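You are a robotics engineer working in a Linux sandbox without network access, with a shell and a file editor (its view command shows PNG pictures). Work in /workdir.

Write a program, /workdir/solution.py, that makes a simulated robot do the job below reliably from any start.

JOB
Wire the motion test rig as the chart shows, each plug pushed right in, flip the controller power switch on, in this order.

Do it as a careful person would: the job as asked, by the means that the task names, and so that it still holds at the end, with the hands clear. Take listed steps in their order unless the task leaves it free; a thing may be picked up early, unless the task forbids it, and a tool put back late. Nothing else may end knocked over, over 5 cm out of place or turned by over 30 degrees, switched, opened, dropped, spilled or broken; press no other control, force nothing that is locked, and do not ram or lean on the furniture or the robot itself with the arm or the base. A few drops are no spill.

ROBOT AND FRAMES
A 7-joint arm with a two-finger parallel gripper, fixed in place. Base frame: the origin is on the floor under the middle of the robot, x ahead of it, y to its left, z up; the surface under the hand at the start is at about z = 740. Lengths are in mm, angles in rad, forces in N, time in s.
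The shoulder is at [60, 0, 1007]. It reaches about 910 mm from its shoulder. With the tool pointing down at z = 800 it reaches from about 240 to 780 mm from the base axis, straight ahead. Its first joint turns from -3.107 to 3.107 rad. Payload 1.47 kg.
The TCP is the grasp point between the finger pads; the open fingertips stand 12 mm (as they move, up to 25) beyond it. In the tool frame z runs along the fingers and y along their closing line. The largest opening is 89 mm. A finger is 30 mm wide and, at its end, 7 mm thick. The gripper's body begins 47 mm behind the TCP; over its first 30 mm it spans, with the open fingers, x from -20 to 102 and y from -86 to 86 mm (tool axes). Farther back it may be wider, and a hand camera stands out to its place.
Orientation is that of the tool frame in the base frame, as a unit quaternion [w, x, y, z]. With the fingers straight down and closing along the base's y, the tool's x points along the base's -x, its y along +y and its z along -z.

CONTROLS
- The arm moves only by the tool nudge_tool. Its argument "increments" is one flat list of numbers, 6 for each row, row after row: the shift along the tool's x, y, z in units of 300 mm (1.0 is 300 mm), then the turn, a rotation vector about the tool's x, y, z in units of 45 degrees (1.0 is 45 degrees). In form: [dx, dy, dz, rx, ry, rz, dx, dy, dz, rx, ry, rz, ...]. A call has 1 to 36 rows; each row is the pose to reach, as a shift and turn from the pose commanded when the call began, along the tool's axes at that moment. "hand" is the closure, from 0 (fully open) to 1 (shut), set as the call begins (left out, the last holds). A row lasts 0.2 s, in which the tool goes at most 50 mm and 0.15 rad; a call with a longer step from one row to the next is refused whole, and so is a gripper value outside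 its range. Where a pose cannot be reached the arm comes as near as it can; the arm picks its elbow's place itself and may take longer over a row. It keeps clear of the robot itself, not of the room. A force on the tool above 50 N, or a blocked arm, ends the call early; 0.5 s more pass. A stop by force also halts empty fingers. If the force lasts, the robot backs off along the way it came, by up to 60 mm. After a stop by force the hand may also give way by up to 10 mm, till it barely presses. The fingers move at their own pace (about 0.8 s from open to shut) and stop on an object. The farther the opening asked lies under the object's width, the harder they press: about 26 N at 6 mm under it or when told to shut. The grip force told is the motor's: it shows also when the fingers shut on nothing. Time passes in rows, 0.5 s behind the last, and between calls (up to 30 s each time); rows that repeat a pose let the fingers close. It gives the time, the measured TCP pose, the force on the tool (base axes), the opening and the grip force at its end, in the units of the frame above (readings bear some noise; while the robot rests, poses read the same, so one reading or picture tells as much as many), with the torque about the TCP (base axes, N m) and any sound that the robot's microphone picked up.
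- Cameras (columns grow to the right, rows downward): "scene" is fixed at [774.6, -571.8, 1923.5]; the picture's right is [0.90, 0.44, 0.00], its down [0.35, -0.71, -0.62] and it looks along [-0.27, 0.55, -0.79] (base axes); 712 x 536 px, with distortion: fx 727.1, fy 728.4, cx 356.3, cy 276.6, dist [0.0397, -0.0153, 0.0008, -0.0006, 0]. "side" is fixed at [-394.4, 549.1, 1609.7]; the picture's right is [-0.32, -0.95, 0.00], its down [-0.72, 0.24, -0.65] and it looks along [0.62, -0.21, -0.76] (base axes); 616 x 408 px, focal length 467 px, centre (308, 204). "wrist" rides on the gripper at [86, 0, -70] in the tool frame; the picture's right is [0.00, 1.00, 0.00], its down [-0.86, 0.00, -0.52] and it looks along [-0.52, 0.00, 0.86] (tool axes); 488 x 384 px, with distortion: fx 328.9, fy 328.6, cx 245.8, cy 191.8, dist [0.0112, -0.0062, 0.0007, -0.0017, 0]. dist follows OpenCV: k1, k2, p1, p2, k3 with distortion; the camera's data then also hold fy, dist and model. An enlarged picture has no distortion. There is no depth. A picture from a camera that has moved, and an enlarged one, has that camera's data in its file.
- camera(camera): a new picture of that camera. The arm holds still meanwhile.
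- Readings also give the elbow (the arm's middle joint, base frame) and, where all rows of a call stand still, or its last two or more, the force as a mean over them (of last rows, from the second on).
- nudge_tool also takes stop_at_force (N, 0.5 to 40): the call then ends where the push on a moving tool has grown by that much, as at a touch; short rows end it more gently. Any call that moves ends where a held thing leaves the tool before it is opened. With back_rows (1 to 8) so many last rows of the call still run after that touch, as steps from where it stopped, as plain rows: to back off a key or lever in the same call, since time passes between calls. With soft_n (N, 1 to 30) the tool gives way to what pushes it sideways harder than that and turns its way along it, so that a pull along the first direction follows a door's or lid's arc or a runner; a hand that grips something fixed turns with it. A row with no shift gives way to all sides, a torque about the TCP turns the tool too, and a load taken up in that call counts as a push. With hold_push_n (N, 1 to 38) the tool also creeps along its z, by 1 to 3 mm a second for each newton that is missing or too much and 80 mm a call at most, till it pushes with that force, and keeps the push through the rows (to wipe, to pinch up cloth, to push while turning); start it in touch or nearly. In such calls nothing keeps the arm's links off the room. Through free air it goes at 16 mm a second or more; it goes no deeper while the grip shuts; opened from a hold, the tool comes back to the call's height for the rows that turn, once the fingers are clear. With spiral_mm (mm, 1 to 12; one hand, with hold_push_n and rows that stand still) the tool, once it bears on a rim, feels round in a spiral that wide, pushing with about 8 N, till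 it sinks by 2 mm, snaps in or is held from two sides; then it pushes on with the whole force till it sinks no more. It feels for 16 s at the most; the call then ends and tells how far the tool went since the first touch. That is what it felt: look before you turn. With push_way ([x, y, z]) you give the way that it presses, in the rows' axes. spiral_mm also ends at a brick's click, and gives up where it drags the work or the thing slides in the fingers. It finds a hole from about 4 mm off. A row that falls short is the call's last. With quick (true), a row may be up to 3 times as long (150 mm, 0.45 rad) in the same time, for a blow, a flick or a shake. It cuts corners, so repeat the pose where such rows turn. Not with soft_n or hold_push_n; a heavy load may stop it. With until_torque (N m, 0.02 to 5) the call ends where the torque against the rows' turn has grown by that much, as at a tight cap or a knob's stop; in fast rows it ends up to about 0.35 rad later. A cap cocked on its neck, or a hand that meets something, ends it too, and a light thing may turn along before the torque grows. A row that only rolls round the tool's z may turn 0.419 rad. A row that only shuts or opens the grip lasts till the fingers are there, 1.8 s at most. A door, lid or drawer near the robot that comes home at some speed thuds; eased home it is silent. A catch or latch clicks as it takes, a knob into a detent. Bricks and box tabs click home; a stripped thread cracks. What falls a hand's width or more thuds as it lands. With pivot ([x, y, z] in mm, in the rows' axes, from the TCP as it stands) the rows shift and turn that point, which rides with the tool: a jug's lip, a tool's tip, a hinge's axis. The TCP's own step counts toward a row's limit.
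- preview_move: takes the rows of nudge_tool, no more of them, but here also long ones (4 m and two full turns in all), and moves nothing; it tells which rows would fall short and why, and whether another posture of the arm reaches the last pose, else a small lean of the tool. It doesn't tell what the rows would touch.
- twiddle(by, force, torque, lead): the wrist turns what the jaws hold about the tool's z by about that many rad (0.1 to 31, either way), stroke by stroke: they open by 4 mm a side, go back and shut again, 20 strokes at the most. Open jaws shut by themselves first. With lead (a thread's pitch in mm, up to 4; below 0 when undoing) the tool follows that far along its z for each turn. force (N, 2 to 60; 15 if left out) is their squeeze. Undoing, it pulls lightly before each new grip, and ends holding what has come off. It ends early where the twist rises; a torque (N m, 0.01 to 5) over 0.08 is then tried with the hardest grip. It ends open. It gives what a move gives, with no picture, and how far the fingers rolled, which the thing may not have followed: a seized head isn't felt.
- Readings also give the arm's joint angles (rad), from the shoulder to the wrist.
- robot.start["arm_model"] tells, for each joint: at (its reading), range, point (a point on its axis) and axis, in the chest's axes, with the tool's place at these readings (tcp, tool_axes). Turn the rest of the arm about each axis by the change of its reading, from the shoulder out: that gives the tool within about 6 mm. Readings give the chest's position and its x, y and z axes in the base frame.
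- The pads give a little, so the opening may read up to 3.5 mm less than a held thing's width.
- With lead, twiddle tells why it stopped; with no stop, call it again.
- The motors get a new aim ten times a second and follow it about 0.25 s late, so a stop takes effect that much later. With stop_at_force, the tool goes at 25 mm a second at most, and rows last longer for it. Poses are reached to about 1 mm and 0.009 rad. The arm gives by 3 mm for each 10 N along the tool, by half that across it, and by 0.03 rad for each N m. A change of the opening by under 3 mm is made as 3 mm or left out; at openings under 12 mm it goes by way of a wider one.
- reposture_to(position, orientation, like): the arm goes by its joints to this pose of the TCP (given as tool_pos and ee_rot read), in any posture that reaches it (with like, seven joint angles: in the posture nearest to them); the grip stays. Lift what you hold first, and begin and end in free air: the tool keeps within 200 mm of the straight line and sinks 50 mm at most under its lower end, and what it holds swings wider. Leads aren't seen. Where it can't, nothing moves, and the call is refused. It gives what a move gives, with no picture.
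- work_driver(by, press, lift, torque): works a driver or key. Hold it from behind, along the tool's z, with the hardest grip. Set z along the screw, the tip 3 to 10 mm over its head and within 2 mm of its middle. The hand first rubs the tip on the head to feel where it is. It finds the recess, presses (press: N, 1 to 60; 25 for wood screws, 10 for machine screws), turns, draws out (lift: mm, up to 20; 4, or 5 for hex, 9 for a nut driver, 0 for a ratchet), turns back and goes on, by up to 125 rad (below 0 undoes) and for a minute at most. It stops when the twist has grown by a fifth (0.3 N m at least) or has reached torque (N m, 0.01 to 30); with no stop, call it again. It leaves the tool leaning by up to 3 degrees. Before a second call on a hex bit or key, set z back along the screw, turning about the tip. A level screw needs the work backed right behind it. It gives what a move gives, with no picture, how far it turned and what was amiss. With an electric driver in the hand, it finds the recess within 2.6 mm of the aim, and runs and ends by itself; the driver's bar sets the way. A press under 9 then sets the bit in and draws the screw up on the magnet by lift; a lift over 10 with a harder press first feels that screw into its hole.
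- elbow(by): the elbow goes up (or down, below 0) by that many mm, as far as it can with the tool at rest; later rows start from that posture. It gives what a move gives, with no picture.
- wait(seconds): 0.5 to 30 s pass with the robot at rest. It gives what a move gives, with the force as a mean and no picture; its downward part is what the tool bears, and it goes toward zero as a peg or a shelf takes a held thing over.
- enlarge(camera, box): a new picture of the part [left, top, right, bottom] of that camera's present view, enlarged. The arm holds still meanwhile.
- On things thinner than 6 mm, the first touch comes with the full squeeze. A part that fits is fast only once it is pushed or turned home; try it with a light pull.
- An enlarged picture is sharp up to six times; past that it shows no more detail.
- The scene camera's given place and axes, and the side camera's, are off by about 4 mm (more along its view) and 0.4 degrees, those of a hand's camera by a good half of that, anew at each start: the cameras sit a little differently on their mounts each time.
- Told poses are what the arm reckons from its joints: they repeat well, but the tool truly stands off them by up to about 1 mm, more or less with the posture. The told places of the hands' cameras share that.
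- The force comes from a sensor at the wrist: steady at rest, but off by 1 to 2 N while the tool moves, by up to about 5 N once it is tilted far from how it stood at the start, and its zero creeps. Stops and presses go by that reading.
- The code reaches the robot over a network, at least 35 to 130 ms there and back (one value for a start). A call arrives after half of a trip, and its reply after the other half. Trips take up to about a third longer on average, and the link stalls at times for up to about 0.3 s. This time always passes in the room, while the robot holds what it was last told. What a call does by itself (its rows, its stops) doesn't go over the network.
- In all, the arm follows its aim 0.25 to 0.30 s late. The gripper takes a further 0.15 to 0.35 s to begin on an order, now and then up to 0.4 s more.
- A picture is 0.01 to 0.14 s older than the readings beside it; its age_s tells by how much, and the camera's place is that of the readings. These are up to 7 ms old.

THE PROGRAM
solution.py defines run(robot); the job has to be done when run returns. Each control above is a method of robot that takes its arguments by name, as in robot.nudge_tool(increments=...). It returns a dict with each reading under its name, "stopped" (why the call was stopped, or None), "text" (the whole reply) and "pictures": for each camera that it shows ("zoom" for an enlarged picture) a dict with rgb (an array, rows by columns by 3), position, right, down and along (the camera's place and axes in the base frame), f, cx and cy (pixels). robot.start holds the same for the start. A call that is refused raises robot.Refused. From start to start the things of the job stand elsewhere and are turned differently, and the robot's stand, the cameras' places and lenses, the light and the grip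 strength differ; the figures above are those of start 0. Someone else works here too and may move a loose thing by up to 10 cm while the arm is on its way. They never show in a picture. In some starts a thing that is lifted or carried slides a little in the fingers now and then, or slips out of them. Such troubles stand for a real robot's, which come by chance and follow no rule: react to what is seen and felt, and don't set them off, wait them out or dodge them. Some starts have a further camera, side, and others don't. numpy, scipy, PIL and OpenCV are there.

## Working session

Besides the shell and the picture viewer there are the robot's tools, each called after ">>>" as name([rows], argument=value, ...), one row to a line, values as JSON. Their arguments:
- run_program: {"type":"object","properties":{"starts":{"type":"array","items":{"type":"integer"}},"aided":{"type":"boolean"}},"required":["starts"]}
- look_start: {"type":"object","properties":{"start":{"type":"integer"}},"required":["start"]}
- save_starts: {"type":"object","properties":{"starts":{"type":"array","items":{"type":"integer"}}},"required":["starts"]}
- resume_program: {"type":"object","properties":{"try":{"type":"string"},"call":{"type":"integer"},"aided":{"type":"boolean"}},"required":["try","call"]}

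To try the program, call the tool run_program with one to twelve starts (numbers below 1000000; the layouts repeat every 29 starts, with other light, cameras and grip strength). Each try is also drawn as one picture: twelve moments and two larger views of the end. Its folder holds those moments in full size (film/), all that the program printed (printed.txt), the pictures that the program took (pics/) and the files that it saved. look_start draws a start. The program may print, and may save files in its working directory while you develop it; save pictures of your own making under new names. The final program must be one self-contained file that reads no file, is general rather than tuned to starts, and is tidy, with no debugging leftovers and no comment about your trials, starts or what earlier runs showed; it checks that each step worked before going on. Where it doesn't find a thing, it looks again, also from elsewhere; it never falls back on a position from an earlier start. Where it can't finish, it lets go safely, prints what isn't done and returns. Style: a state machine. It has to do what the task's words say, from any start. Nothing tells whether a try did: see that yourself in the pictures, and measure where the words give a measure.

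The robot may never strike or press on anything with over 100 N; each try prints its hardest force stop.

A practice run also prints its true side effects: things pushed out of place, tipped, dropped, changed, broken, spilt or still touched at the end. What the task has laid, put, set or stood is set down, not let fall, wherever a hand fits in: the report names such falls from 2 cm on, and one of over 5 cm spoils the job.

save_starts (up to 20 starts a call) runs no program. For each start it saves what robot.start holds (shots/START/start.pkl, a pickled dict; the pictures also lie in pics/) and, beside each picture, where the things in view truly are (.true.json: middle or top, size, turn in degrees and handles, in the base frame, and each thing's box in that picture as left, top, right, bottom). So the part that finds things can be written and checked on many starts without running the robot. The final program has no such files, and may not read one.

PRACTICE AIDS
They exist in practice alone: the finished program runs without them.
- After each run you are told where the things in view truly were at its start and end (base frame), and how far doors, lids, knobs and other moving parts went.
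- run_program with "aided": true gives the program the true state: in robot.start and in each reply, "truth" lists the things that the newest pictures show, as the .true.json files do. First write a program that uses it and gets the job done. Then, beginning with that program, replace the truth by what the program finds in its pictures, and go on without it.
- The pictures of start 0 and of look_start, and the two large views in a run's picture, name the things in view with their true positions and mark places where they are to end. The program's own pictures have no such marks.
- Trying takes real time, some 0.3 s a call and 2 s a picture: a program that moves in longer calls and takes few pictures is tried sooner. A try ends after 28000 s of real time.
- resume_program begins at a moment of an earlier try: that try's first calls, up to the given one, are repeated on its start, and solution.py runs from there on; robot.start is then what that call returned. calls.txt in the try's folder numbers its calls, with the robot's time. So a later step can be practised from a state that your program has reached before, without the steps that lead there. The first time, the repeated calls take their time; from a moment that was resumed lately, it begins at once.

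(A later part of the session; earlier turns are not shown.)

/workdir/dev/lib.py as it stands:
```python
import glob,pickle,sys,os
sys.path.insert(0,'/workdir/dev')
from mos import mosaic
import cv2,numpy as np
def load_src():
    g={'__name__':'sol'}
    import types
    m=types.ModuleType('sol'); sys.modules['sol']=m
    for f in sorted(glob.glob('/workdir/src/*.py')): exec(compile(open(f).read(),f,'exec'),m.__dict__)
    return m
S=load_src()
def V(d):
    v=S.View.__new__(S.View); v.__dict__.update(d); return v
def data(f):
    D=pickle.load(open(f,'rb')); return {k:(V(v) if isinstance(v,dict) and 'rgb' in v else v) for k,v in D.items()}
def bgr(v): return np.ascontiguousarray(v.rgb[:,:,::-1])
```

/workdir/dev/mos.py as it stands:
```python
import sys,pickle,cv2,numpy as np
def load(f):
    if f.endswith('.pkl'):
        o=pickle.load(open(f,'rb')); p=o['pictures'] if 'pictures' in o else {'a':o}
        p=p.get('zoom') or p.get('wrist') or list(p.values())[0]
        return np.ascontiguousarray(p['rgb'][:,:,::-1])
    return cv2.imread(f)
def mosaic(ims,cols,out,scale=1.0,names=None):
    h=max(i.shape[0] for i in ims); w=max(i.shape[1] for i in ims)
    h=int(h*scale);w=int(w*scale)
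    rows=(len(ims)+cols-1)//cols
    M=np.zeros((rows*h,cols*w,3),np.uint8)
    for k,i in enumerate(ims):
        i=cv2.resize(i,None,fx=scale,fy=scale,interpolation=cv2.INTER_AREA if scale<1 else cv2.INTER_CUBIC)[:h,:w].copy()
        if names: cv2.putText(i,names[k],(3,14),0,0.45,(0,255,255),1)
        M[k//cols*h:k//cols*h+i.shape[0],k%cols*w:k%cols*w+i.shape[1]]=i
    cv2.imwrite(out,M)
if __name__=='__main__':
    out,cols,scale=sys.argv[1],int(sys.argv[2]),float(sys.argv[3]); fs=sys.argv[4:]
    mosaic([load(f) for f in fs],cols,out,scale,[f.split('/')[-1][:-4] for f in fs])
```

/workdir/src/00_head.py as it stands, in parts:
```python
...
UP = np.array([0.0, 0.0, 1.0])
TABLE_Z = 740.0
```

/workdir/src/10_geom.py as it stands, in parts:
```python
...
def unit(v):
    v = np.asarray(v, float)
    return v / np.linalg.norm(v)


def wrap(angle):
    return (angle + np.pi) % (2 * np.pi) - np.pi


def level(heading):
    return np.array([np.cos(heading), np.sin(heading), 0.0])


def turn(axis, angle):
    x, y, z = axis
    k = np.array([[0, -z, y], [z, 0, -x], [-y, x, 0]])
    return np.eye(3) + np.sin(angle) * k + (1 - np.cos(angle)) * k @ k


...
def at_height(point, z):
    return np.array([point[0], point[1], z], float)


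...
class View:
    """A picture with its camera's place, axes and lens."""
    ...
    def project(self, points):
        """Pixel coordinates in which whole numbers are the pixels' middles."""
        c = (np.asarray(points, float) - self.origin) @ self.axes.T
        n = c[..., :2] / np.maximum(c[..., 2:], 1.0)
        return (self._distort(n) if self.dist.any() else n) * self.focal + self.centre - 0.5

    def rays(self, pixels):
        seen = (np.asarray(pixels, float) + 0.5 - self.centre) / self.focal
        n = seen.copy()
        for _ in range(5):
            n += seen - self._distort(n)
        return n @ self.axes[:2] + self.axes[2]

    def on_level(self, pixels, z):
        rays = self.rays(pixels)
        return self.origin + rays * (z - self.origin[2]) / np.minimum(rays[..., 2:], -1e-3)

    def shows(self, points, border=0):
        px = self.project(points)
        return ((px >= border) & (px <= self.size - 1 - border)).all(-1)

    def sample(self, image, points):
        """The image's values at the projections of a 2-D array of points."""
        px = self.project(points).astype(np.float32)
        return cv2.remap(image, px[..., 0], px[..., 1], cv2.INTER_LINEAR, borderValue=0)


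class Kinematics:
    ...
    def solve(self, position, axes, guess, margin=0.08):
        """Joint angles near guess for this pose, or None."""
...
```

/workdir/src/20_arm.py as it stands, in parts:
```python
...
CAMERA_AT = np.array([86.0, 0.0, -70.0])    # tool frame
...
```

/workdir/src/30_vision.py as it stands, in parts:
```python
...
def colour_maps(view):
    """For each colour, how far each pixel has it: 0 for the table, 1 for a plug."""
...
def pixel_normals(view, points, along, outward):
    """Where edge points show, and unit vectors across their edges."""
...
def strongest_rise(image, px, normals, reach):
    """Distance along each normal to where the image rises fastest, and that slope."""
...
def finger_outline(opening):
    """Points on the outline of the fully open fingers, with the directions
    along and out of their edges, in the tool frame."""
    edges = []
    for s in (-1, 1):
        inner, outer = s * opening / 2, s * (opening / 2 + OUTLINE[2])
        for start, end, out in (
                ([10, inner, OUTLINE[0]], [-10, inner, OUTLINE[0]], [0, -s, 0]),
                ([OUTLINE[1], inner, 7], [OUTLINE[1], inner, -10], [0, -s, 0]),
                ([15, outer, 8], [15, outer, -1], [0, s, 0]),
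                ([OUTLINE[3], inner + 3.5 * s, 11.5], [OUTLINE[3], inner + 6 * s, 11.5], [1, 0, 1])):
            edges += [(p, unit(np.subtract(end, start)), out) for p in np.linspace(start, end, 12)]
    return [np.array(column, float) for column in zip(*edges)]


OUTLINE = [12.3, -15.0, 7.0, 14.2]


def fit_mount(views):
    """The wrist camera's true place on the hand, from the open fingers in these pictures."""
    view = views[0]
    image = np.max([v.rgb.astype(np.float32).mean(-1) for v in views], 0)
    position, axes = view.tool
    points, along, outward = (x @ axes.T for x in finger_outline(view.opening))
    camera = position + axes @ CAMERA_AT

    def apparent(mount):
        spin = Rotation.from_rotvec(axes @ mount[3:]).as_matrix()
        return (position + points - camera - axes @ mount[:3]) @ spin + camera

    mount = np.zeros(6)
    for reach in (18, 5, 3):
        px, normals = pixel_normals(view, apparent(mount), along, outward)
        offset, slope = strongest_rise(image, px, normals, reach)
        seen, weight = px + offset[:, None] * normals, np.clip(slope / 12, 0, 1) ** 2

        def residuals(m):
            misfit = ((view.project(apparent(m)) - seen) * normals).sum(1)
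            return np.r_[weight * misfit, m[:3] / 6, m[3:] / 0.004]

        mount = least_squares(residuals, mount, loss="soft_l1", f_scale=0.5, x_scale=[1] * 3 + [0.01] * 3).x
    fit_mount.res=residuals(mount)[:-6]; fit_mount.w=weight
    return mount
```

```bash
cd /workdir; python3 - <<'EOF'
s=open('src/30_vision.py').read()
s=s.replace('OUTLINE = [12.3, -15.0, 7.0, 14.2]\n\n\n','').replace('OUTLINE[0]','11.7').replace('OUTLINE[1]','-14.85').replace('OUTLINE[2]','7.35').replace('OUTLINE[3]','14.7')
s=s.replace("    fit_mount.res=residuals(mount)[:-6]; fit_mount.w=weight\n","")
open('src/30_vision.py','w').write(s)
EOF
cat > src/05_job.py <<'EOF'
# The chart: each lead joins a controller socket and a device.  The numbers say
# about where those sockets lie along the rig, measured from the power switch.
CHART = {
    "red": (("controller X", 168), ("X motor", 335)),
    "green": (("controller Y", 124), ("Y motor", 255)),
    "blue": (("controller FAN", 80), ("fan", -88)),
    "white": (("controller STOP", 36), ("end stop", -162)),
    "yellow": (("controller PROBE", -8), ("bed probe", -234)),
}
HOUSINGS = {"red": 335, "green": 255, "blue": -88, "purple": -234}
SOCKET_Z = TABLE_Z + 38.0
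PLATE_HALF = (12.0, 10.0)

EOF
cat > src/40_rig.py <<'EOF'

# --------------------------------------------------------------------- rig

@dataclass
class Rig:
    origin: np.ndarray      # on the floor, under the sockets' face, level with the switch
    heading: float          # into the face
    sockets: dict = field(default_factory=dict)

    @property
    def axes(self):
        return np.array([level(self.heading + np.pi / 2), level(self.heading), UP])

    def local(self, points):
        return (np.asarray(points, float) - self.origin) @ self.axes.T

    def world(self, points):
        return self.origin + np.asarray(points, float) @ self.axes


def housings_in(view):
    """Middles of the coloured blobs that are about as big as a device."""
    maps, found = colour_maps(view), []
    for colour in HOUSINGS:
        mask = (maps[colour] > 0.4).astype(np.uint8)
        depth = cv2.distanceTransform(cv2.morphologyEx(mask, cv2.MORPH_CLOSE, np.ones((3, 3))), cv2.DIST_L2, 3)
        count, labels, stats, middles = cv2.connectedComponentsWithStats((depth > 1.5).astype(np.uint8))
        for k in np.flatnonzero(stats[1:, cv2.CC_STAT_AREA] > 40) + 1:
            point = view.on_level(middles[k], SOCKET_Z)
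            scale = (point - view.origin) @ view.axes[2] / view.focal[0]
            if (np.hypot(*point[:2]) < 1100 and 900 < stats[k, cv2.CC_STAT_AREA] * scale ** 2 < 9000
                    and depth[labels == k].max() * scale > 9):
                found.append((colour, point))
    return found


def locate_rig(views):
    """A first idea of the rig's place, from the row of coloured devices."""
    blobs = [blob for view in views for blob in housings_in(view)]
    best, best_score = None, 0
    for (c0, p0), (c1, p1) in itertools.permutations(blobs, 2):
        span = HOUSINGS[c1] - HOUSINGS[c0]
        if span < 300 or abs(np.linalg.norm(p1 - p0) - span) > 50:
            continue
        left = unit(p1 - p0)
        zero = (p0 + p1 - left * (HOUSINGS[c0] + HOUSINGS[c1])) / 2
        agree = [(c, p) for c, p in blobs if np.linalg.norm(zero + left * HOUSINGS[c] - p) < 40]
        colours = len({c for c, _ in agree})
        if colours >= 3 and np.cross(zero, left)[2] > 0 and 100 * colours + len(agree) > best_score:
            best, best_score = agree, 100 * colours + len(agree)
    if best is None:
        return None
    left, zero = np.polyfit([HOUSINGS[c] for c, _ in best], [p for _, p in best], 1)
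    heading = np.arctan2(left[1], left[0]) - np.pi / 2
    return Rig(at_height(zero - 15 * level(heading), 0), heading)


def trace_plate(view, image, middle, rig):
    """The middle of a socket's white plate from its four edges, or None."""
    left = rig.axes[0]
    spread = np.linspace(-0.75, 0.75, 7)[:, None]
    offsets, along, inward = [], [], []
    for across, run, (half, length) in ((left, UP, PLATE_HALF), (UP, left, PLATE_HALF[::-1])):
        for s in (-1, 1):
            offsets.append(s * half * across + spread * length * run)
            along.append(np.tile(run, (len(spread), 1)))
            inward.append(np.tile(-s * across, (len(spread), 1)))
    offsets, along, inward = map(np.vstack, (offsets, along, inward))
    for reach in (3.5, 2.0):
        px, normals = pixel_normals(view, middle + offsets, along, inward)
        rise, slope = strongest_rise(image, px, normals, reach)
        design = np.column_stack([normals, np.abs(inward[:, 2]), 1 - np.abs(inward[:, 2])])
        fit = np.linalg.lstsq(design, rise, rcond=None)[0]
        centre = view.project(middle) + fit[:2]
        middle = view.on_level(centre, SOCKET_Z)
    if np.std(rise - design @ fit) > 0.35 or np.abs(fit[2:]).max() > 1.2 or slope.min() < 2:
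        return None
    trace_plate.log.append((view,centre,middle,fit))
    return middle
trace_plate.log=[]


def plates_in(view, rig):
    """Middles of the socket plates that show whole in this picture."""
    image = view.rgb.min(-1).astype(np.float32)
    u, z = np.meshgrid(np.arange(-340.0, 440.0), np.arange(-45.0, 45.0))
    face = rig.world(np.stack([u, np.zeros_like(u), SOCKET_Z + z], -1))
    flat = view.sample(image, face)
    tu, tz = np.abs(np.meshgrid(np.arange(-17, 18), np.arange(-13, 14)))
    plate = (tu <= PLATE_HALF[0]) & (tz <= PLATE_HALF[1])
    match = np.max([cv2.matchTemplate(flat, cv2.GaussianBlur((plate & ~hole).astype(np.float32), (0, 0), 1.0),
                                      cv2.TM_CCOEFF_NORMED)
                    for hole in (np.hypot(tu, tz) < 3.5, (tu < 7) & (tz < 6))], 0)
    found = []
    for row, column in np.argwhere((match > 0.6) & (match == ndimage.maximum_filter(match, 21))):
        point = face[row + 13, column + 17]
        if view.shows(point, 25):
            middle = trace_plate(view, image, view.on_level(view.project(point), SOCKET_Z), rig)
            if middle is not None:
                found.append(middle)
    return found


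def measure_rig(views, rough):
    """The rig with those of its sockets that these pictures show, or None."""
    seen = [(point, view) for view in views for point in plates_in(view, rough)]
    if len(seen) < 5:
        return None
    local = rough.local([point for point, _ in seen])
    slope = np.median([(a[1] - b[1]) / (a[0] - b[0]) for a, b in itertools.combinations(local, 2)
                       if abs(a[0] - b[0]) > 60] or [0.0])
    depth = np.median(local[:, 1] - slope * local[:, 0])
    in_row = np.abs(local[:, 1] - slope * local[:, 0] - depth) < 4
    if np.ptp(local[in_row, 0]) > 100:
        slope, depth = np.polyfit(local[in_row, 0], local[in_row, 1], 1)
    rig = Rig(rough.world([0, depth, 0]), rough.heading - np.arctan(slope))
    seen = [item for item, keep in zip(seen, in_row) if keep]
    us = rig.local([point for point, _ in seen])[:, 0]
    controller = np.array([ends[0][1] for ends in CHART.values()])
    shifts = np.arange(-40, 40, 0.5)
    misfit = [np.minimum(np.abs(controller[:, None] + s - us).min(1), 6).sum() for s in shifts]
    shift = shifts[np.argmin(misfit)]
    rig.origin, us = rig.world([shift, 0, 0]), us - shift
    for number, (name, about) in enumerate(end for ends in CHART.values() for end in ends):
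        near = [seen[k] for k in np.flatnonzero(np.abs(us - about) < (25 if number % 2 else 5))]
        if near:
            weights = [np.linalg.norm(point - view.origin) ** -6 for point, view in near]
            rig.sockets[name] = np.average([point for point, _ in near], 0, weights)
    return rig

EOF
cat > dev/r1.py <<'EOF'
import sys; sys.path.insert(0,'dev')
from lib import *; import json,time
def truth(T):
    sw=[t for t in T if 'switch' in t['name']][0]; ax=S.unit(sw['axis']); return S.Rig(S.at_height(sw['pivot'],0),np.arctan2(ax[1],ax[0])-np.pi/2)
out=[]
for i in range(29):
    d=pickle.load(open(f'shots/{i}/start.pkl','rb')); tr=truth(json.load(open(f'shots/{i}/pics/000_scene.true.json'))['things'])
    for cams in (['scene'],['scene','wrist']):
        r=S.locate_rig([S.View(d['pictures'][c]) for c in cams])
        out.append('--' if r is None else '%d,%d,%.1f'%(*tr.local(r.origin)[:2],np.degrees(S.wrap(r.heading-tr.heading))))
print(' | '.join(out))
for f in sorted(glob.glob('runs/00[89]*/data.pkl')):
    D=data(f); tr=truth(D['start']['truth']); vs=[D[k] for k in D if k[:2] in('sv','pl')]; m=S.fit_mount(vs)
    for v in vs:
        R=v.tool[1]; v.origin=v.origin+R@m[:3]; v.axes=v.axes@S.Rotation.from_rotvec(R@m[3:]).as_matrix().T
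    r=S.locate_rig(vs[:3]); S.trace_plate.log.clear(); t=time.time(); g=S.measure_rig(vs[3:],r)
    print(f,m[:3].round(1),tr.local(r.origin).round(),tr.local(g.origin).round(1),np.degrees(S.wrap(g.heading-tr.heading)).round(2),len(S.trace_plate.log),round(time.time()-t,2))
    print('  u',[float(tr.local(p)[0].round(1)) for p in g.sockets.values()]); print('  v',[float(tr.local(p)[1].round(1)) for p in g.sockets.values()])
    print('  size',np.mean([l[3][2:] for l in S.trace_plate.log],0).round(2),end=' tri z ')
    for n,p in g.sockets.items():
        L=[l for l in S.trace_plate.log if np.linalg.norm(l[2]-p)<5]
        if len(L)>1:
            A=0;b=0
            for l in L: d=S.unit(l[0].rays(l[1])); M=np.eye(3)-np.outer(d,d); A=A+M; b=b+M@l[0].origin
            print(tr.local(np.linalg.solve(A,b))[1:].round(1),end='')
    print()
EOF
python3 dev/r1.py
```

```text
-2,-16,0.9 | -2,-17,0.7 | 1,-22,0.7 | 5,-23,0.7 | 4,-13,0.7 | 2,-18,1.1 | -3,-24,0.4 | 1,-25,0.5 | 10,-15,1.2 | 5,-17,1.2 | 13,-45,0.5 | 9,-37,1.3 | 0,-14,0.9 | 1,-17,0.5 | 12,-26,1.3 | 9,-27,1.2 | 3,-19,0.3 | 6,-27,0.3 | -- | -2,-23,0.6 | 6,-33,1.4 | 4,-30,2.0 | 13,-35,-1.2 | 7,-31,-0.2 | -8,-43,1.4 | -6,-33,1.3 | -3,-26,0.6 | -3,-26,0.7 | 4,-21,1.2 | 3,-21,1.3 | -21,-35,-0.0 | -11,-31,0.5 | -3,-18,0.2 | 1,-22,0.7 | -5,-23,0.7 | 0,-22,0.9 | 2,-12,1.1 | 2,-19,1.6 | 0,-29,0.5 | 1,-27,1.1 | 1,-22,0.5 | 5,-23,0.4 | -2,-33,0.5 | -1,-29,0.7 | 16,-19,0.5 | 12,-25,-0.6 | 1,-28,0.3 | 2,-26,0.6 | -4,-22,1.3 | -3,-23,1.3 | 3,-30,0.6 | 5,-27,1.2 | 1,-17,1.1 | 3,-21,0.6 | -7,-23,0.8 | 0,-27,0.3 | 0,-22,1.7 | 2,-23,1.6
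runs/008_start10/data.pkl [-2.   1.8  2.7] [  0. -32.   0.] [ -0.8 -30.9   0. ] -0.06 14 0.09
  u [166.9, 340.7, 123.3, 253.2, 78.9, -89.0, 35.1, -164.0, -9.0, -233.4]
  v [-30.8, -30.8, -30.4, -30.4, -31.0, -31.1, -31.0, -31.1, -31.2, -31.0]
  size [-0.28 -0.22] tri z [-29.4 777.2][-29.3 776.6][-29.1 776.4][-29.3 776.7]
runs/009_start15/data.pkl [-1.6  1.2 -1.2] [  2. -29.   0.] [ -0.9 -30.3   0. ] 0.01 14 0.07
  u [167.1, 341.1, 122.9, 253.2, 79.2, -89.4, 34.9, -164.4, -9.1, -234.4]
  v [-30.1, -30.7, -30.2, -30.6, -30.3, -30.4, -30.2, -30.5, -30.1, -30.5]
  size [-0.13 -0.15] tri z [-30.1 777.9][-29.9 777.6][-29.8 777.7]
runs/009_start27/data.pkl [-1.4  0.9  6.4] [  0. -30.   0.] [ -0.4 -30.    0. ] 0.04 15 0.07
  u [167.6, 341.9, 123.8, 254.0, 79.8, -88.3, 35.9, -163.3, -8.1, -233.2]
  v [-30.3, -30.2, -30.1, -29.9, -30.1, -30.0, -30.1, -29.8, -30.2, -29.6]
  size [-0.37 -0.36] tri z [-29.8 777.8][-29.9 777.8][-28.8 777. ][-29.8 777.8]
runs/009_start28/data.pkl [ 0.6  1.3 -1.1] [  4. -31.   0.] [  0.1 -31.4   0. ] -0.01 13 0.07
  u [168.1, 342.1, 124.8, 254.8, 80.9, -87.3, 36.4, -162.1, -7.8, -231.4]
  v [-31.3, -31.3, -31.2, -31.2, -31.3, -31.5, -31.7, -31.2, -32.1, -31.1]
  size [-0.23 -0.2 ] tri z [-29.1 776.3][-30.4 777. ][-29.5 776.2]
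runs/009_start4/data.pkl [ 2.3  0.3 -3.6] [ -2. -25.   0.] [ -0.2 -28.8   0. ] 0.02 14 0.06
  u [167.6, 341.5, 123.3, 253.6, 79.7, -89.4, 35.3, -164.5, -8.9, -234.7]
  v [-29.1, -29.0, -28.9, -28.6, -29.0, -28.9, -28.8, -28.9, -28.6, -28.6]
  size [-0.12 -0.16] tri z [-28.6 777.8][-27.6 777. ][-28.  777.3]
runs/009_start9/data.pkl [-0.3  1.2  2.2] [  1. -30.   0.] [ -0.6 -30.3   0. ] -0.08 14 0.07
  u [167.4, 341.2, 123.9, 253.7, 79.5, -88.3, 35.7, -163.1, -8.4, -232.7]
  v [-30.1, -29.9, -29.9, -29.9, -30.4, -30.6, -30.3, -30.6, -30.5, -30.5]
  size [-0.06 -0.08] tri z [-29.  777.3][-29.  776.8][-29.2 776.9][-29.3 777.1]
```

```bash
cd /workdir; python3 - <<'EOF'
s=open('src/40_rig.py').read()
s=s.replace("    trace_plate.log.append((view,centre,middle,fit))\n","").replace("trace_plate.log=[]\n","")
s=s.replace("""        centre = view.project(middle) + fit[:2]
        middle = view.on_level(centre, SOCKET_Z)""","""        middle = view.on_level(view.project(middle) + fit[:2], SOCKET_Z)""")
s=s.replace("(25 if number % 2 else 5)","(20 if number % 2 else 5)").replace("zero - 15 * level","zero - 18 * level")
open('src/40_rig.py','w').write(s)
s=open('src/05_job.py').read()
s=s.replace('335','342').replace('255','254').replace('-162','-163').replace('-234','-233')
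s+='''
# A plug's own frame: x toward the tip, origin in the middle of the body's front face.
PLUG_WIDTH = {"red": 15.0, "green": 15.0, "blue": 14.0, "white": 14.0, "yellow": 14.0}
TIP_LENGTH = {"red": 14.0, "green": 14.0, "blue": 10.0, "white": 15.0, "yellow": 15.0}
SQUARE_TIPPED = ("red", "green")
PLUG_LENGTH, PLUG_HEIGHT, PLUG_CHAMFER, SLEEVE_LENGTH = 24.0, 14.0, 1.7, 8.0
LYING_Z = TABLE_Z + PLUG_HEIGHT / 2

'''
open('src/05_job.py','w').write(s)
EOF
cat > src/50_plugs.py <<'EOF'

# ------------------------------------------------------------------- plugs

@dataclass
class Plug:
    """A plug lying on the table."""
    colour: str
    face: np.ndarray
    heading: float
    score: float

    @property
    def middle(self):
        return self.face - level(self.heading) * PLUG_LENGTH / 2


def plug_corners(width, height=PLUG_HEIGHT):
    half = np.array([PLUG_LENGTH, width, height]) / 2
    return np.array([(half - PLUG_CHAMFER * (1 - keep)) * signs - [half[0], 0, 0]
                     for signs in itertools.product((-1, 1), repeat=3) for keep in np.eye(3)])


def plug_outline(view, colour, face, axes, count=40):
    """Points of the body that make its outline in this picture, their pixels,
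    and the outward normals there."""
    corners = face + plug_corners(PLUG_WIDTH[colour]) @ axes.T
    px = view.project(corners)
    ring = ConvexHull(px).vertices
    ring = np.r_[ring, ring[0]]
    sides = np.diff(px[ring], axis=0)
    lengths = np.linalg.norm(sides, axis=1)
    run = np.r_[0, np.cumsum(lengths)]
    at = (np.arange(count) + 0.5) / count * run[-1]
    points = np.column_stack([np.interp(at, run, corners[ring, k]) for k in range(3)])
    normals = (sides[:, ::-1] * [1, -1] / lengths[:, None])[np.searchsorted(run, at) - 1]
    return points, view.project(points), normals


def values_at(image, px):
    px = np.asarray(px, np.float32)
    flat = px.reshape(-1, px.shape[-2], 2)
    return cv2.remap(image, flat[..., 0], flat[..., 1], cv2.INTER_LINEAR).reshape(px.shape[:-1] + image.shape[2:])


def plug_likeness(view, mask, colour, face, axes, shifts):
    """How well the colour mask shows a plug with its sleeve and no cord at its
    tip, for each shift in pixels."""
    points, px, normals = plug_outline(view, colour, face, axes)
    scale = view.focal[0] / ((face - view.origin) @ view.axes[2])
    local = (points - face) @ axes
    clear = (local[:, 0] > 4 - PLUG_LENGTH) | (np.abs(local[:, 1]) > 6)

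    def mean(pixels):
        return values_at(mask, pixels + shifts[:, None]).mean(1)

    def on_axis(*xs):
        return view.project(face + np.outer(xs, axes[:, 0]))

    body = np.minimum(mean(px - 2.2 * scale * normals), mean(on_axis(-6, -12, -18)))
    around = mean((px + 2.6 * scale * normals)[clear])
    rear = -PLUG_LENGTH - SLEEVE_LENGTH
    return body - around + 0.3 * (mean(on_axis(rear + 2, rear, rear - 2)) - mean(on_axis(8, 10, 12, 17)))


def fit_outline(view, mask, colour, face, heading, free):
    """Move the plug so that its outline meets the mask's edge.  free weighs
    the ways it may go: ahead, sideways and turning."""
    for reach in (3.0, 1.5, 1.2):
        axes = turn(UP, heading)
        points, px, normals = plug_outline(view, colour, face, axes, 64)
        scale = view.focal[0] / ((face - view.origin) @ view.axes[2])
        offset, slope = strongest_rise(mask, px, -normals, max(reach * scale, 1.5))
        weight = np.clip(slope / max(np.percentile(slope, 70), 1e-3), 0, 1) ** 2
        middle = face - axes[:, 0] * PLUG_LENGTH / 2
        ways = [axes[:, 0], axes[:, 1], np.cross(UP, points - middle) / 10]
        design = np.column_stack([((view.project(points + way) - px) * normals).sum(1) * f
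                                  for way, f in zip(ways, free)] + [np.full(len(px), scale)]) / scale
        fit = least_squares(lambda x: np.r_[weight * (design @ x + offset / scale), 0.1 * x],
                            np.zeros(4), loss="cauchy", f_scale=0.4).x
        heading += fit[2] / 10
        face = middle + axes[:, :2] @ fit[:2] + level(heading) * PLUG_LENGTH / 2
    return face, heading


def plugs_in(view, maps, colour, hidden):
    """Plugs of this colour lying on the table, outside the hidden pixels."""
    mask = np.where(hidden, 0, maps[colour]).astype(np.float32)
    ground = view.on_level(view.size / 2, LYING_Z)
    scale = view.focal[0] / np.linalg.norm(ground - view.origin)
    thick = cv2.GaussianBlur(mask, (0, 0), 4.5 * scale)
    peaks = np.argwhere((thick > 0.45) & (thick == cv2.dilate(thick, np.ones((int(8 * scale) * 2 + 1,) * 2))))
    ring = np.array([r * level(a) for r in (26, 34) for a in np.arange(0, 6.28, 0.3)])
    found = []
    for row, column in sorted(peaks, key=lambda p: -thick[p[0], p[1]])[:12]:
        middle = view.on_level([column, row], LYING_Z)
        around = (middle + ring)[view.shows(middle + ring)]
        if len(around) < 20 or values_at(maps["table"], view.project(around)).mean() < 0.25:
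            continue
        step = view.focal[0] / ((middle - view.origin) @ view.axes[2])
        shifts = np.array(list(itertools.product(np.arange(-6, 6.1, 1.5) * step, repeat=2)))
        headings = np.arange(0, 2 * np.pi, np.pi / 16)
        scores = np.array([plug_likeness(view, mask, colour, middle + level(h) * PLUG_LENGTH / 2, turn(UP, h), shifts)
                           for h in headings])
        h, s = np.unravel_index(scores.argmax(), scores.shape)
        if scores[h, s] < 0.55:
            continue
        face = view.on_level([column, row] + shifts[s], LYING_Z) + level(headings[h]) * PLUG_LENGTH / 2
        face, heading = fit_outline(view, mask, colour, face, headings[h], (1, 1, 1))
        score = plug_likeness(view, mask, colour, face, turn(UP, heading), np.zeros((1, 2)))[0]
        if score > 0.6 and view.shows(face - np.outer([-3, 34], level(heading)), 2).all():
            found.append(Plug(colour, face, wrap(heading), score))
    return found


def distinct(plugs):
    kept = []
    for plug in sorted(plugs, key=lambda p: -p.score):
        if all(np.linalg.norm(plug.middle - other.middle) > 13 for other in kept):
            kept.append(plug)
    return kept


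def plug_edges(width):
    """Points on those of the body's edges that show from behind and above
    between the fingers, and the edges' directions."""
    x0, x1, c = -PLUG_LENGTH, 0.0, PLUG_CHAMFER
    y, z = width / 2, PLUG_HEIGHT / 2
    lines = []
    for s in (-1, 1):
        inner, outer = s * (y - c), s * y
        lines += [([x0 + c, 0, z], [x0 + c, inner, z], 6), ([x0, 0, z - c], [x0, inner, z - c], 6),
                  ([x1 - c, 0, z], [x1 - c, inner, z], 8), ([x0 + c, inner, z], [x1 - c, inner, z], 12),
                  ([x0 + c, outer, z - c], [x1 - c, outer, z - c], 8),
                  ([x1 - c, inner, z], [x1 - c, outer, z - c], 4), ([x0 + c, inner, z], [x0 + c, outer, z - c], 2),
                  ([x0, inner, z - c], [x0, inner, c - z], 6), ([x0, 4 * s, c - z], [x0, inner, c - z], 4),
                  ([x0, inner, c - z], [x0 + c, outer, c - z], 3)]
    points = np.vstack([np.linspace(a, b, 2 * n + 1)[1::2] for a, b, n in lines])
    return points, np.vstack([np.tile(unit(np.subtract(b, a)), (n, 1)) for a, b, n in lines])


def held_axes(pitch):
    """A held plug's axes in the tool frame; with pitch its tip points away from the hand."""
    return np.diag([-1.0, 1.0, -1.0]) @ turn([0, 1, 0], pitch)


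def fit_held(view, width, face, pitch):
    """Where the held plug sits in the tool frame, searched around the given
    place: its face, its pitch and how plainly its edges show (0 to 1)."""
    position, axes = view.tool
    points, along = plug_edges(width)
    pivot = np.array([-PLUG_LENGTH / 2, 0, 0])
    middle = face + held_axes(pitch) @ pivot
    ray = unit((middle - CAMERA_AT) * [1, 0, 1])
    ways = np.array([np.cross(ray, [0, 1, 0]), ray, [0, 1, 0]])
    shade = np.log(view.rgb.astype(np.float32) + 12)

    def slopes(blur):
        smooth = cv2.GaussianBlur(shade, (0, 0), blur)
        return np.dstack([np.gradient(smooth, axis=1), np.gradient(smooth, axis=0)]) * blur

    def contrast(field_, shifts, tilt):
        rot = axes @ held_axes(tilt)
        world = position + axes @ middle + (points - pivot) @ rot.T
        _, normals = pixel_normals(view, world, along @ rot.T, along @ rot.T)
        g = values_at(field_, view.project(world + (shifts @ ways @ axes.T)[:, None]))
        across = np.linalg.norm(g[..., :3] * normals[:, :1] + g[..., 3:] * normals[:, 1:], axis=-1)
        return (across / (across + 0.06)).mean(1)

    coarse, fine = slopes(2.5), slopes(1.3)
    shifts = np.array(list(itertools.product(np.arange(-10, 10, 0.33), np.arange(-10, 10.1, 2), [0])))
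    tilts = pitch + np.arange(-0.48, 0.49, 0.04)
    grid = np.array([contrast(coarse, shifts, tilt) for tilt in tilts])
    best = None
    for k in np.argsort(-grid.max(1))[:4]:
        start = np.r_[shifts[grid[k].argmax()], tilts[k]]
        simplex = np.vstack([start, start + np.diag([0.2, 1.0, 0.2, 0.02])])
        fit = minimize(lambda x: -contrast(fine, x[None, :3], x[3])[0], start, method="Nelder-Mead",
                       options={"initial_simplex": simplex, "xatol": 0.005, "fatol": 1e-4})
        best = fit if best is None or fit.fun < best.fun else best
    return middle + best.x[:3] @ ways - held_axes(best.x[3]) @ pivot, best.x[3], -best.fun

EOF
cat >> dev/lib.py <<'EOF'
def truth_rig(T):
    sw=[t for t in T if 'switch' in t['name']][0]; ax=S.unit(sw['axis']); return S.Rig(S.at_height(sw['pivot'],0),np.arctan2(ax[1],ax[0])-np.pi/2)
def mounted(f):
    D=data(f); m=S.fit_mount([D[k] for k in D if k[:2] in('sv','pl')])
    for v in D.values():
        if isinstance(v,S.View): R=v.tool[1]; v.origin=v.origin+R@m[:3]; v.axes=v.axes@S.Rotation.from_rotvec(R@m[3:]).as_matrix().T
    return D
def poly(im,px,col,closed=True): cv2.polylines(im,[(np.array(px)*16).astype(np.int32)],closed,col,1,cv2.LINE_AA,4)
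def dots(im,px,col):
    for p in px: cv2.circle(im,tuple((p*16).astype(int)),10,col,-1,cv2.LINE_AA,4)
EOF
cat > dev/p1.py <<'EOF'
import sys; sys.path.insert(0,'dev')
from lib import *; import time
ims=[]
for f in sorted(glob.glob('runs/00[89]*/data.pkl')):
    D=mounted(f)
    for k in D:
        if not k.startswith('ih'): continue
        v=D[k]; col=v.name.split()[0]; gp,gR=v.grasp
        exp=(v.face-gp)@gR; exp[1]=0
        hz=D['hz'+k[2:]]; maps=S.colour_maps(hz); P=S.plugs_in(hz,maps,col,np.zeros(hz.rgb.shape[:2],bool))
        t=D['start']['truth'][[i for i,x in enumerate(D['start']['truth']) if 'plug' in x['name']][int(k[2:])]]; h=np.radians(t['yaw']+90)
        s=[(((p.face-v.face)@S.turn(S.UP,h))[:2].round(1).tolist(),round(float(np.degrees(S.wrap(p.heading-h))),1),round(float(p.score),2)) for p in P]
        if P: exp=(P[0].face-gp)@gR; exp[1]=0
        t=time.time(); face,pitch,q=S.fit_held(v,S.PLUG_WIDTH[col],exp,v.pitch)
        print(f[9:16],k,col,s,'| held',(face-exp).round(1),round(pitch-v.pitch,3),v.pitch,round(q,2),round(time.time()-t,1))
        im=(255*(bgr(v)/255.)**0.6).astype(np.uint8); pts,_=S.plug_edges(S.PLUG_WIDTH[col]); dots(im,v.project(v.tool[0]+(face+pts@S.held_axes(pitch).T)@v.tool[1].T),(255,255,0)); ims.append(im[:,124:364])
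mosaic(ims[4:20],8,'view/a.png',1)
EOF
python3 dev/p1.py
```

```text
start10 ih7 white [([2.3, -0.3], 0.3, 0.89)] | held [ 6.9 -0.  -4.9] 0.081 0.0 0.52 0.2
start10 ih1 red [([2.1, 0.3], -0.5, 1.3)] | held [-4.8  0.4  3.9] -0.037 0.0 0.72 0.2
start10 ih6 white [([0.5, 1.3], 0.5, 0.71)] | held [ 7.4  0.5 -6.5] 0.052 0.25 0.51 0.2
start10 ih2 green [([-0.5, 1.2], 0.6, 1.21)] | held [ 2.5  0.3 -6.8] -0.115 0.25 0.61 0.2
start15 ih8 yellow [([1.7, -0.1], 0.0, 1.27)] | held [-4.3 -0.6  4.4] -0.037 0.12 0.71 0.2
start15 ih9 yellow [([0.5, -1.5], 0.4, 1.27)] | held [-5.2  0.   4.5] -0.072 0.0 0.56 0.2
start15 ih6 white [([1.8, -0.2], -0.6, 0.71)] | held [-4.  -0.5  3.1] -0.016 0.12 0.67 0.2
start15 ih2 green [([1.7, -0.9], -0.4, 1.21)] | held [-3.8 -0.8  3.8] -0.012 0.12 0.75 0.2
start27 ih1 red [([1.7, 0.1], -0.2, 1.3)] | held [-5.   0.3  4. ] -0.04 0.0 0.74 0.2
start27 ih7 white [([1.8, 0.3], -0.2, 0.88)] | held [ 6.  -0.  -3.2] 0.209 0.0 0.49 0.2
start27 ih8 yellow [([1.3, 1.1], 0.6, 1.18)] | held [ 7.3  0.2 -5.7] 0.041 0.25 0.63 0.2
start27 ih6 white [([1.2, 1.1], -0.0, 0.83)] | held [-7.3  0.8  8.5] 0.442 0.25 0.69 0.2
start28 ih2 green [([-0.6, -0.0], 0.3, 1.23)] | held [-5.1 -0.8  4.5] -0.038 0.0 0.74 0.2
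start28 ih3 green [([-0.6, 1.8], -0.6, 1.3)] | held [-5.9 -0.3  4.9] -0.051 0.0 0.55 0.2
start28 ih9 yellow [([-0.5, 1.1], 0.6, 1.28)] | held [-4.1  0.1  5.1] -0.01 0.25 0.53 0.2
start28 ih6 white [([-1.0, -0.1], 0.4, 0.74)] | held [-7.  -0.5  9. ] 0.463 0.25 0.68 0.2
start4/ ih5 blue [([2.9, 1.1], -0.0, 1.3)] | held [-2.9  0.8  3.3] -0.013 0.25 0.7 0.2
start4/ ih7 white [([2.9, 0.4], 0.2, 0.98)] | held [ 6.4  0.2 -5.2] 0.05 0.12 0.56 0.2
start4/ ih2 green [([0.4, 0.9], 0.4, 1.19)] | held [ 5.6  0.4 -4.2] 0.055 0.12 0.64 0.2
start4/ ih4 blue [([0.3, 1.0], 0.3, 1.18)] | held [ 7.  -0.  -5.5] 0.067 0.0 0.65 0.2
start9/ ih1 red [([0.2, 0.9], 0.0, 1.3)] | held [ 5.7  0.3 -3.7] 0.071 0.0 0.63 0.2
start9/ ih0 red [([-0.9, -1.3], 0.8, 1.29)] | held [ 0.8 -0.2  0.1] 0.011 0.25 0.64 0.2
start9/ ih7 white [([0.4, 1.0], -0.3, 0.86)] | held [ 8.4  0.5 -6.1] 0.17 0.25 0.54 0.2
```

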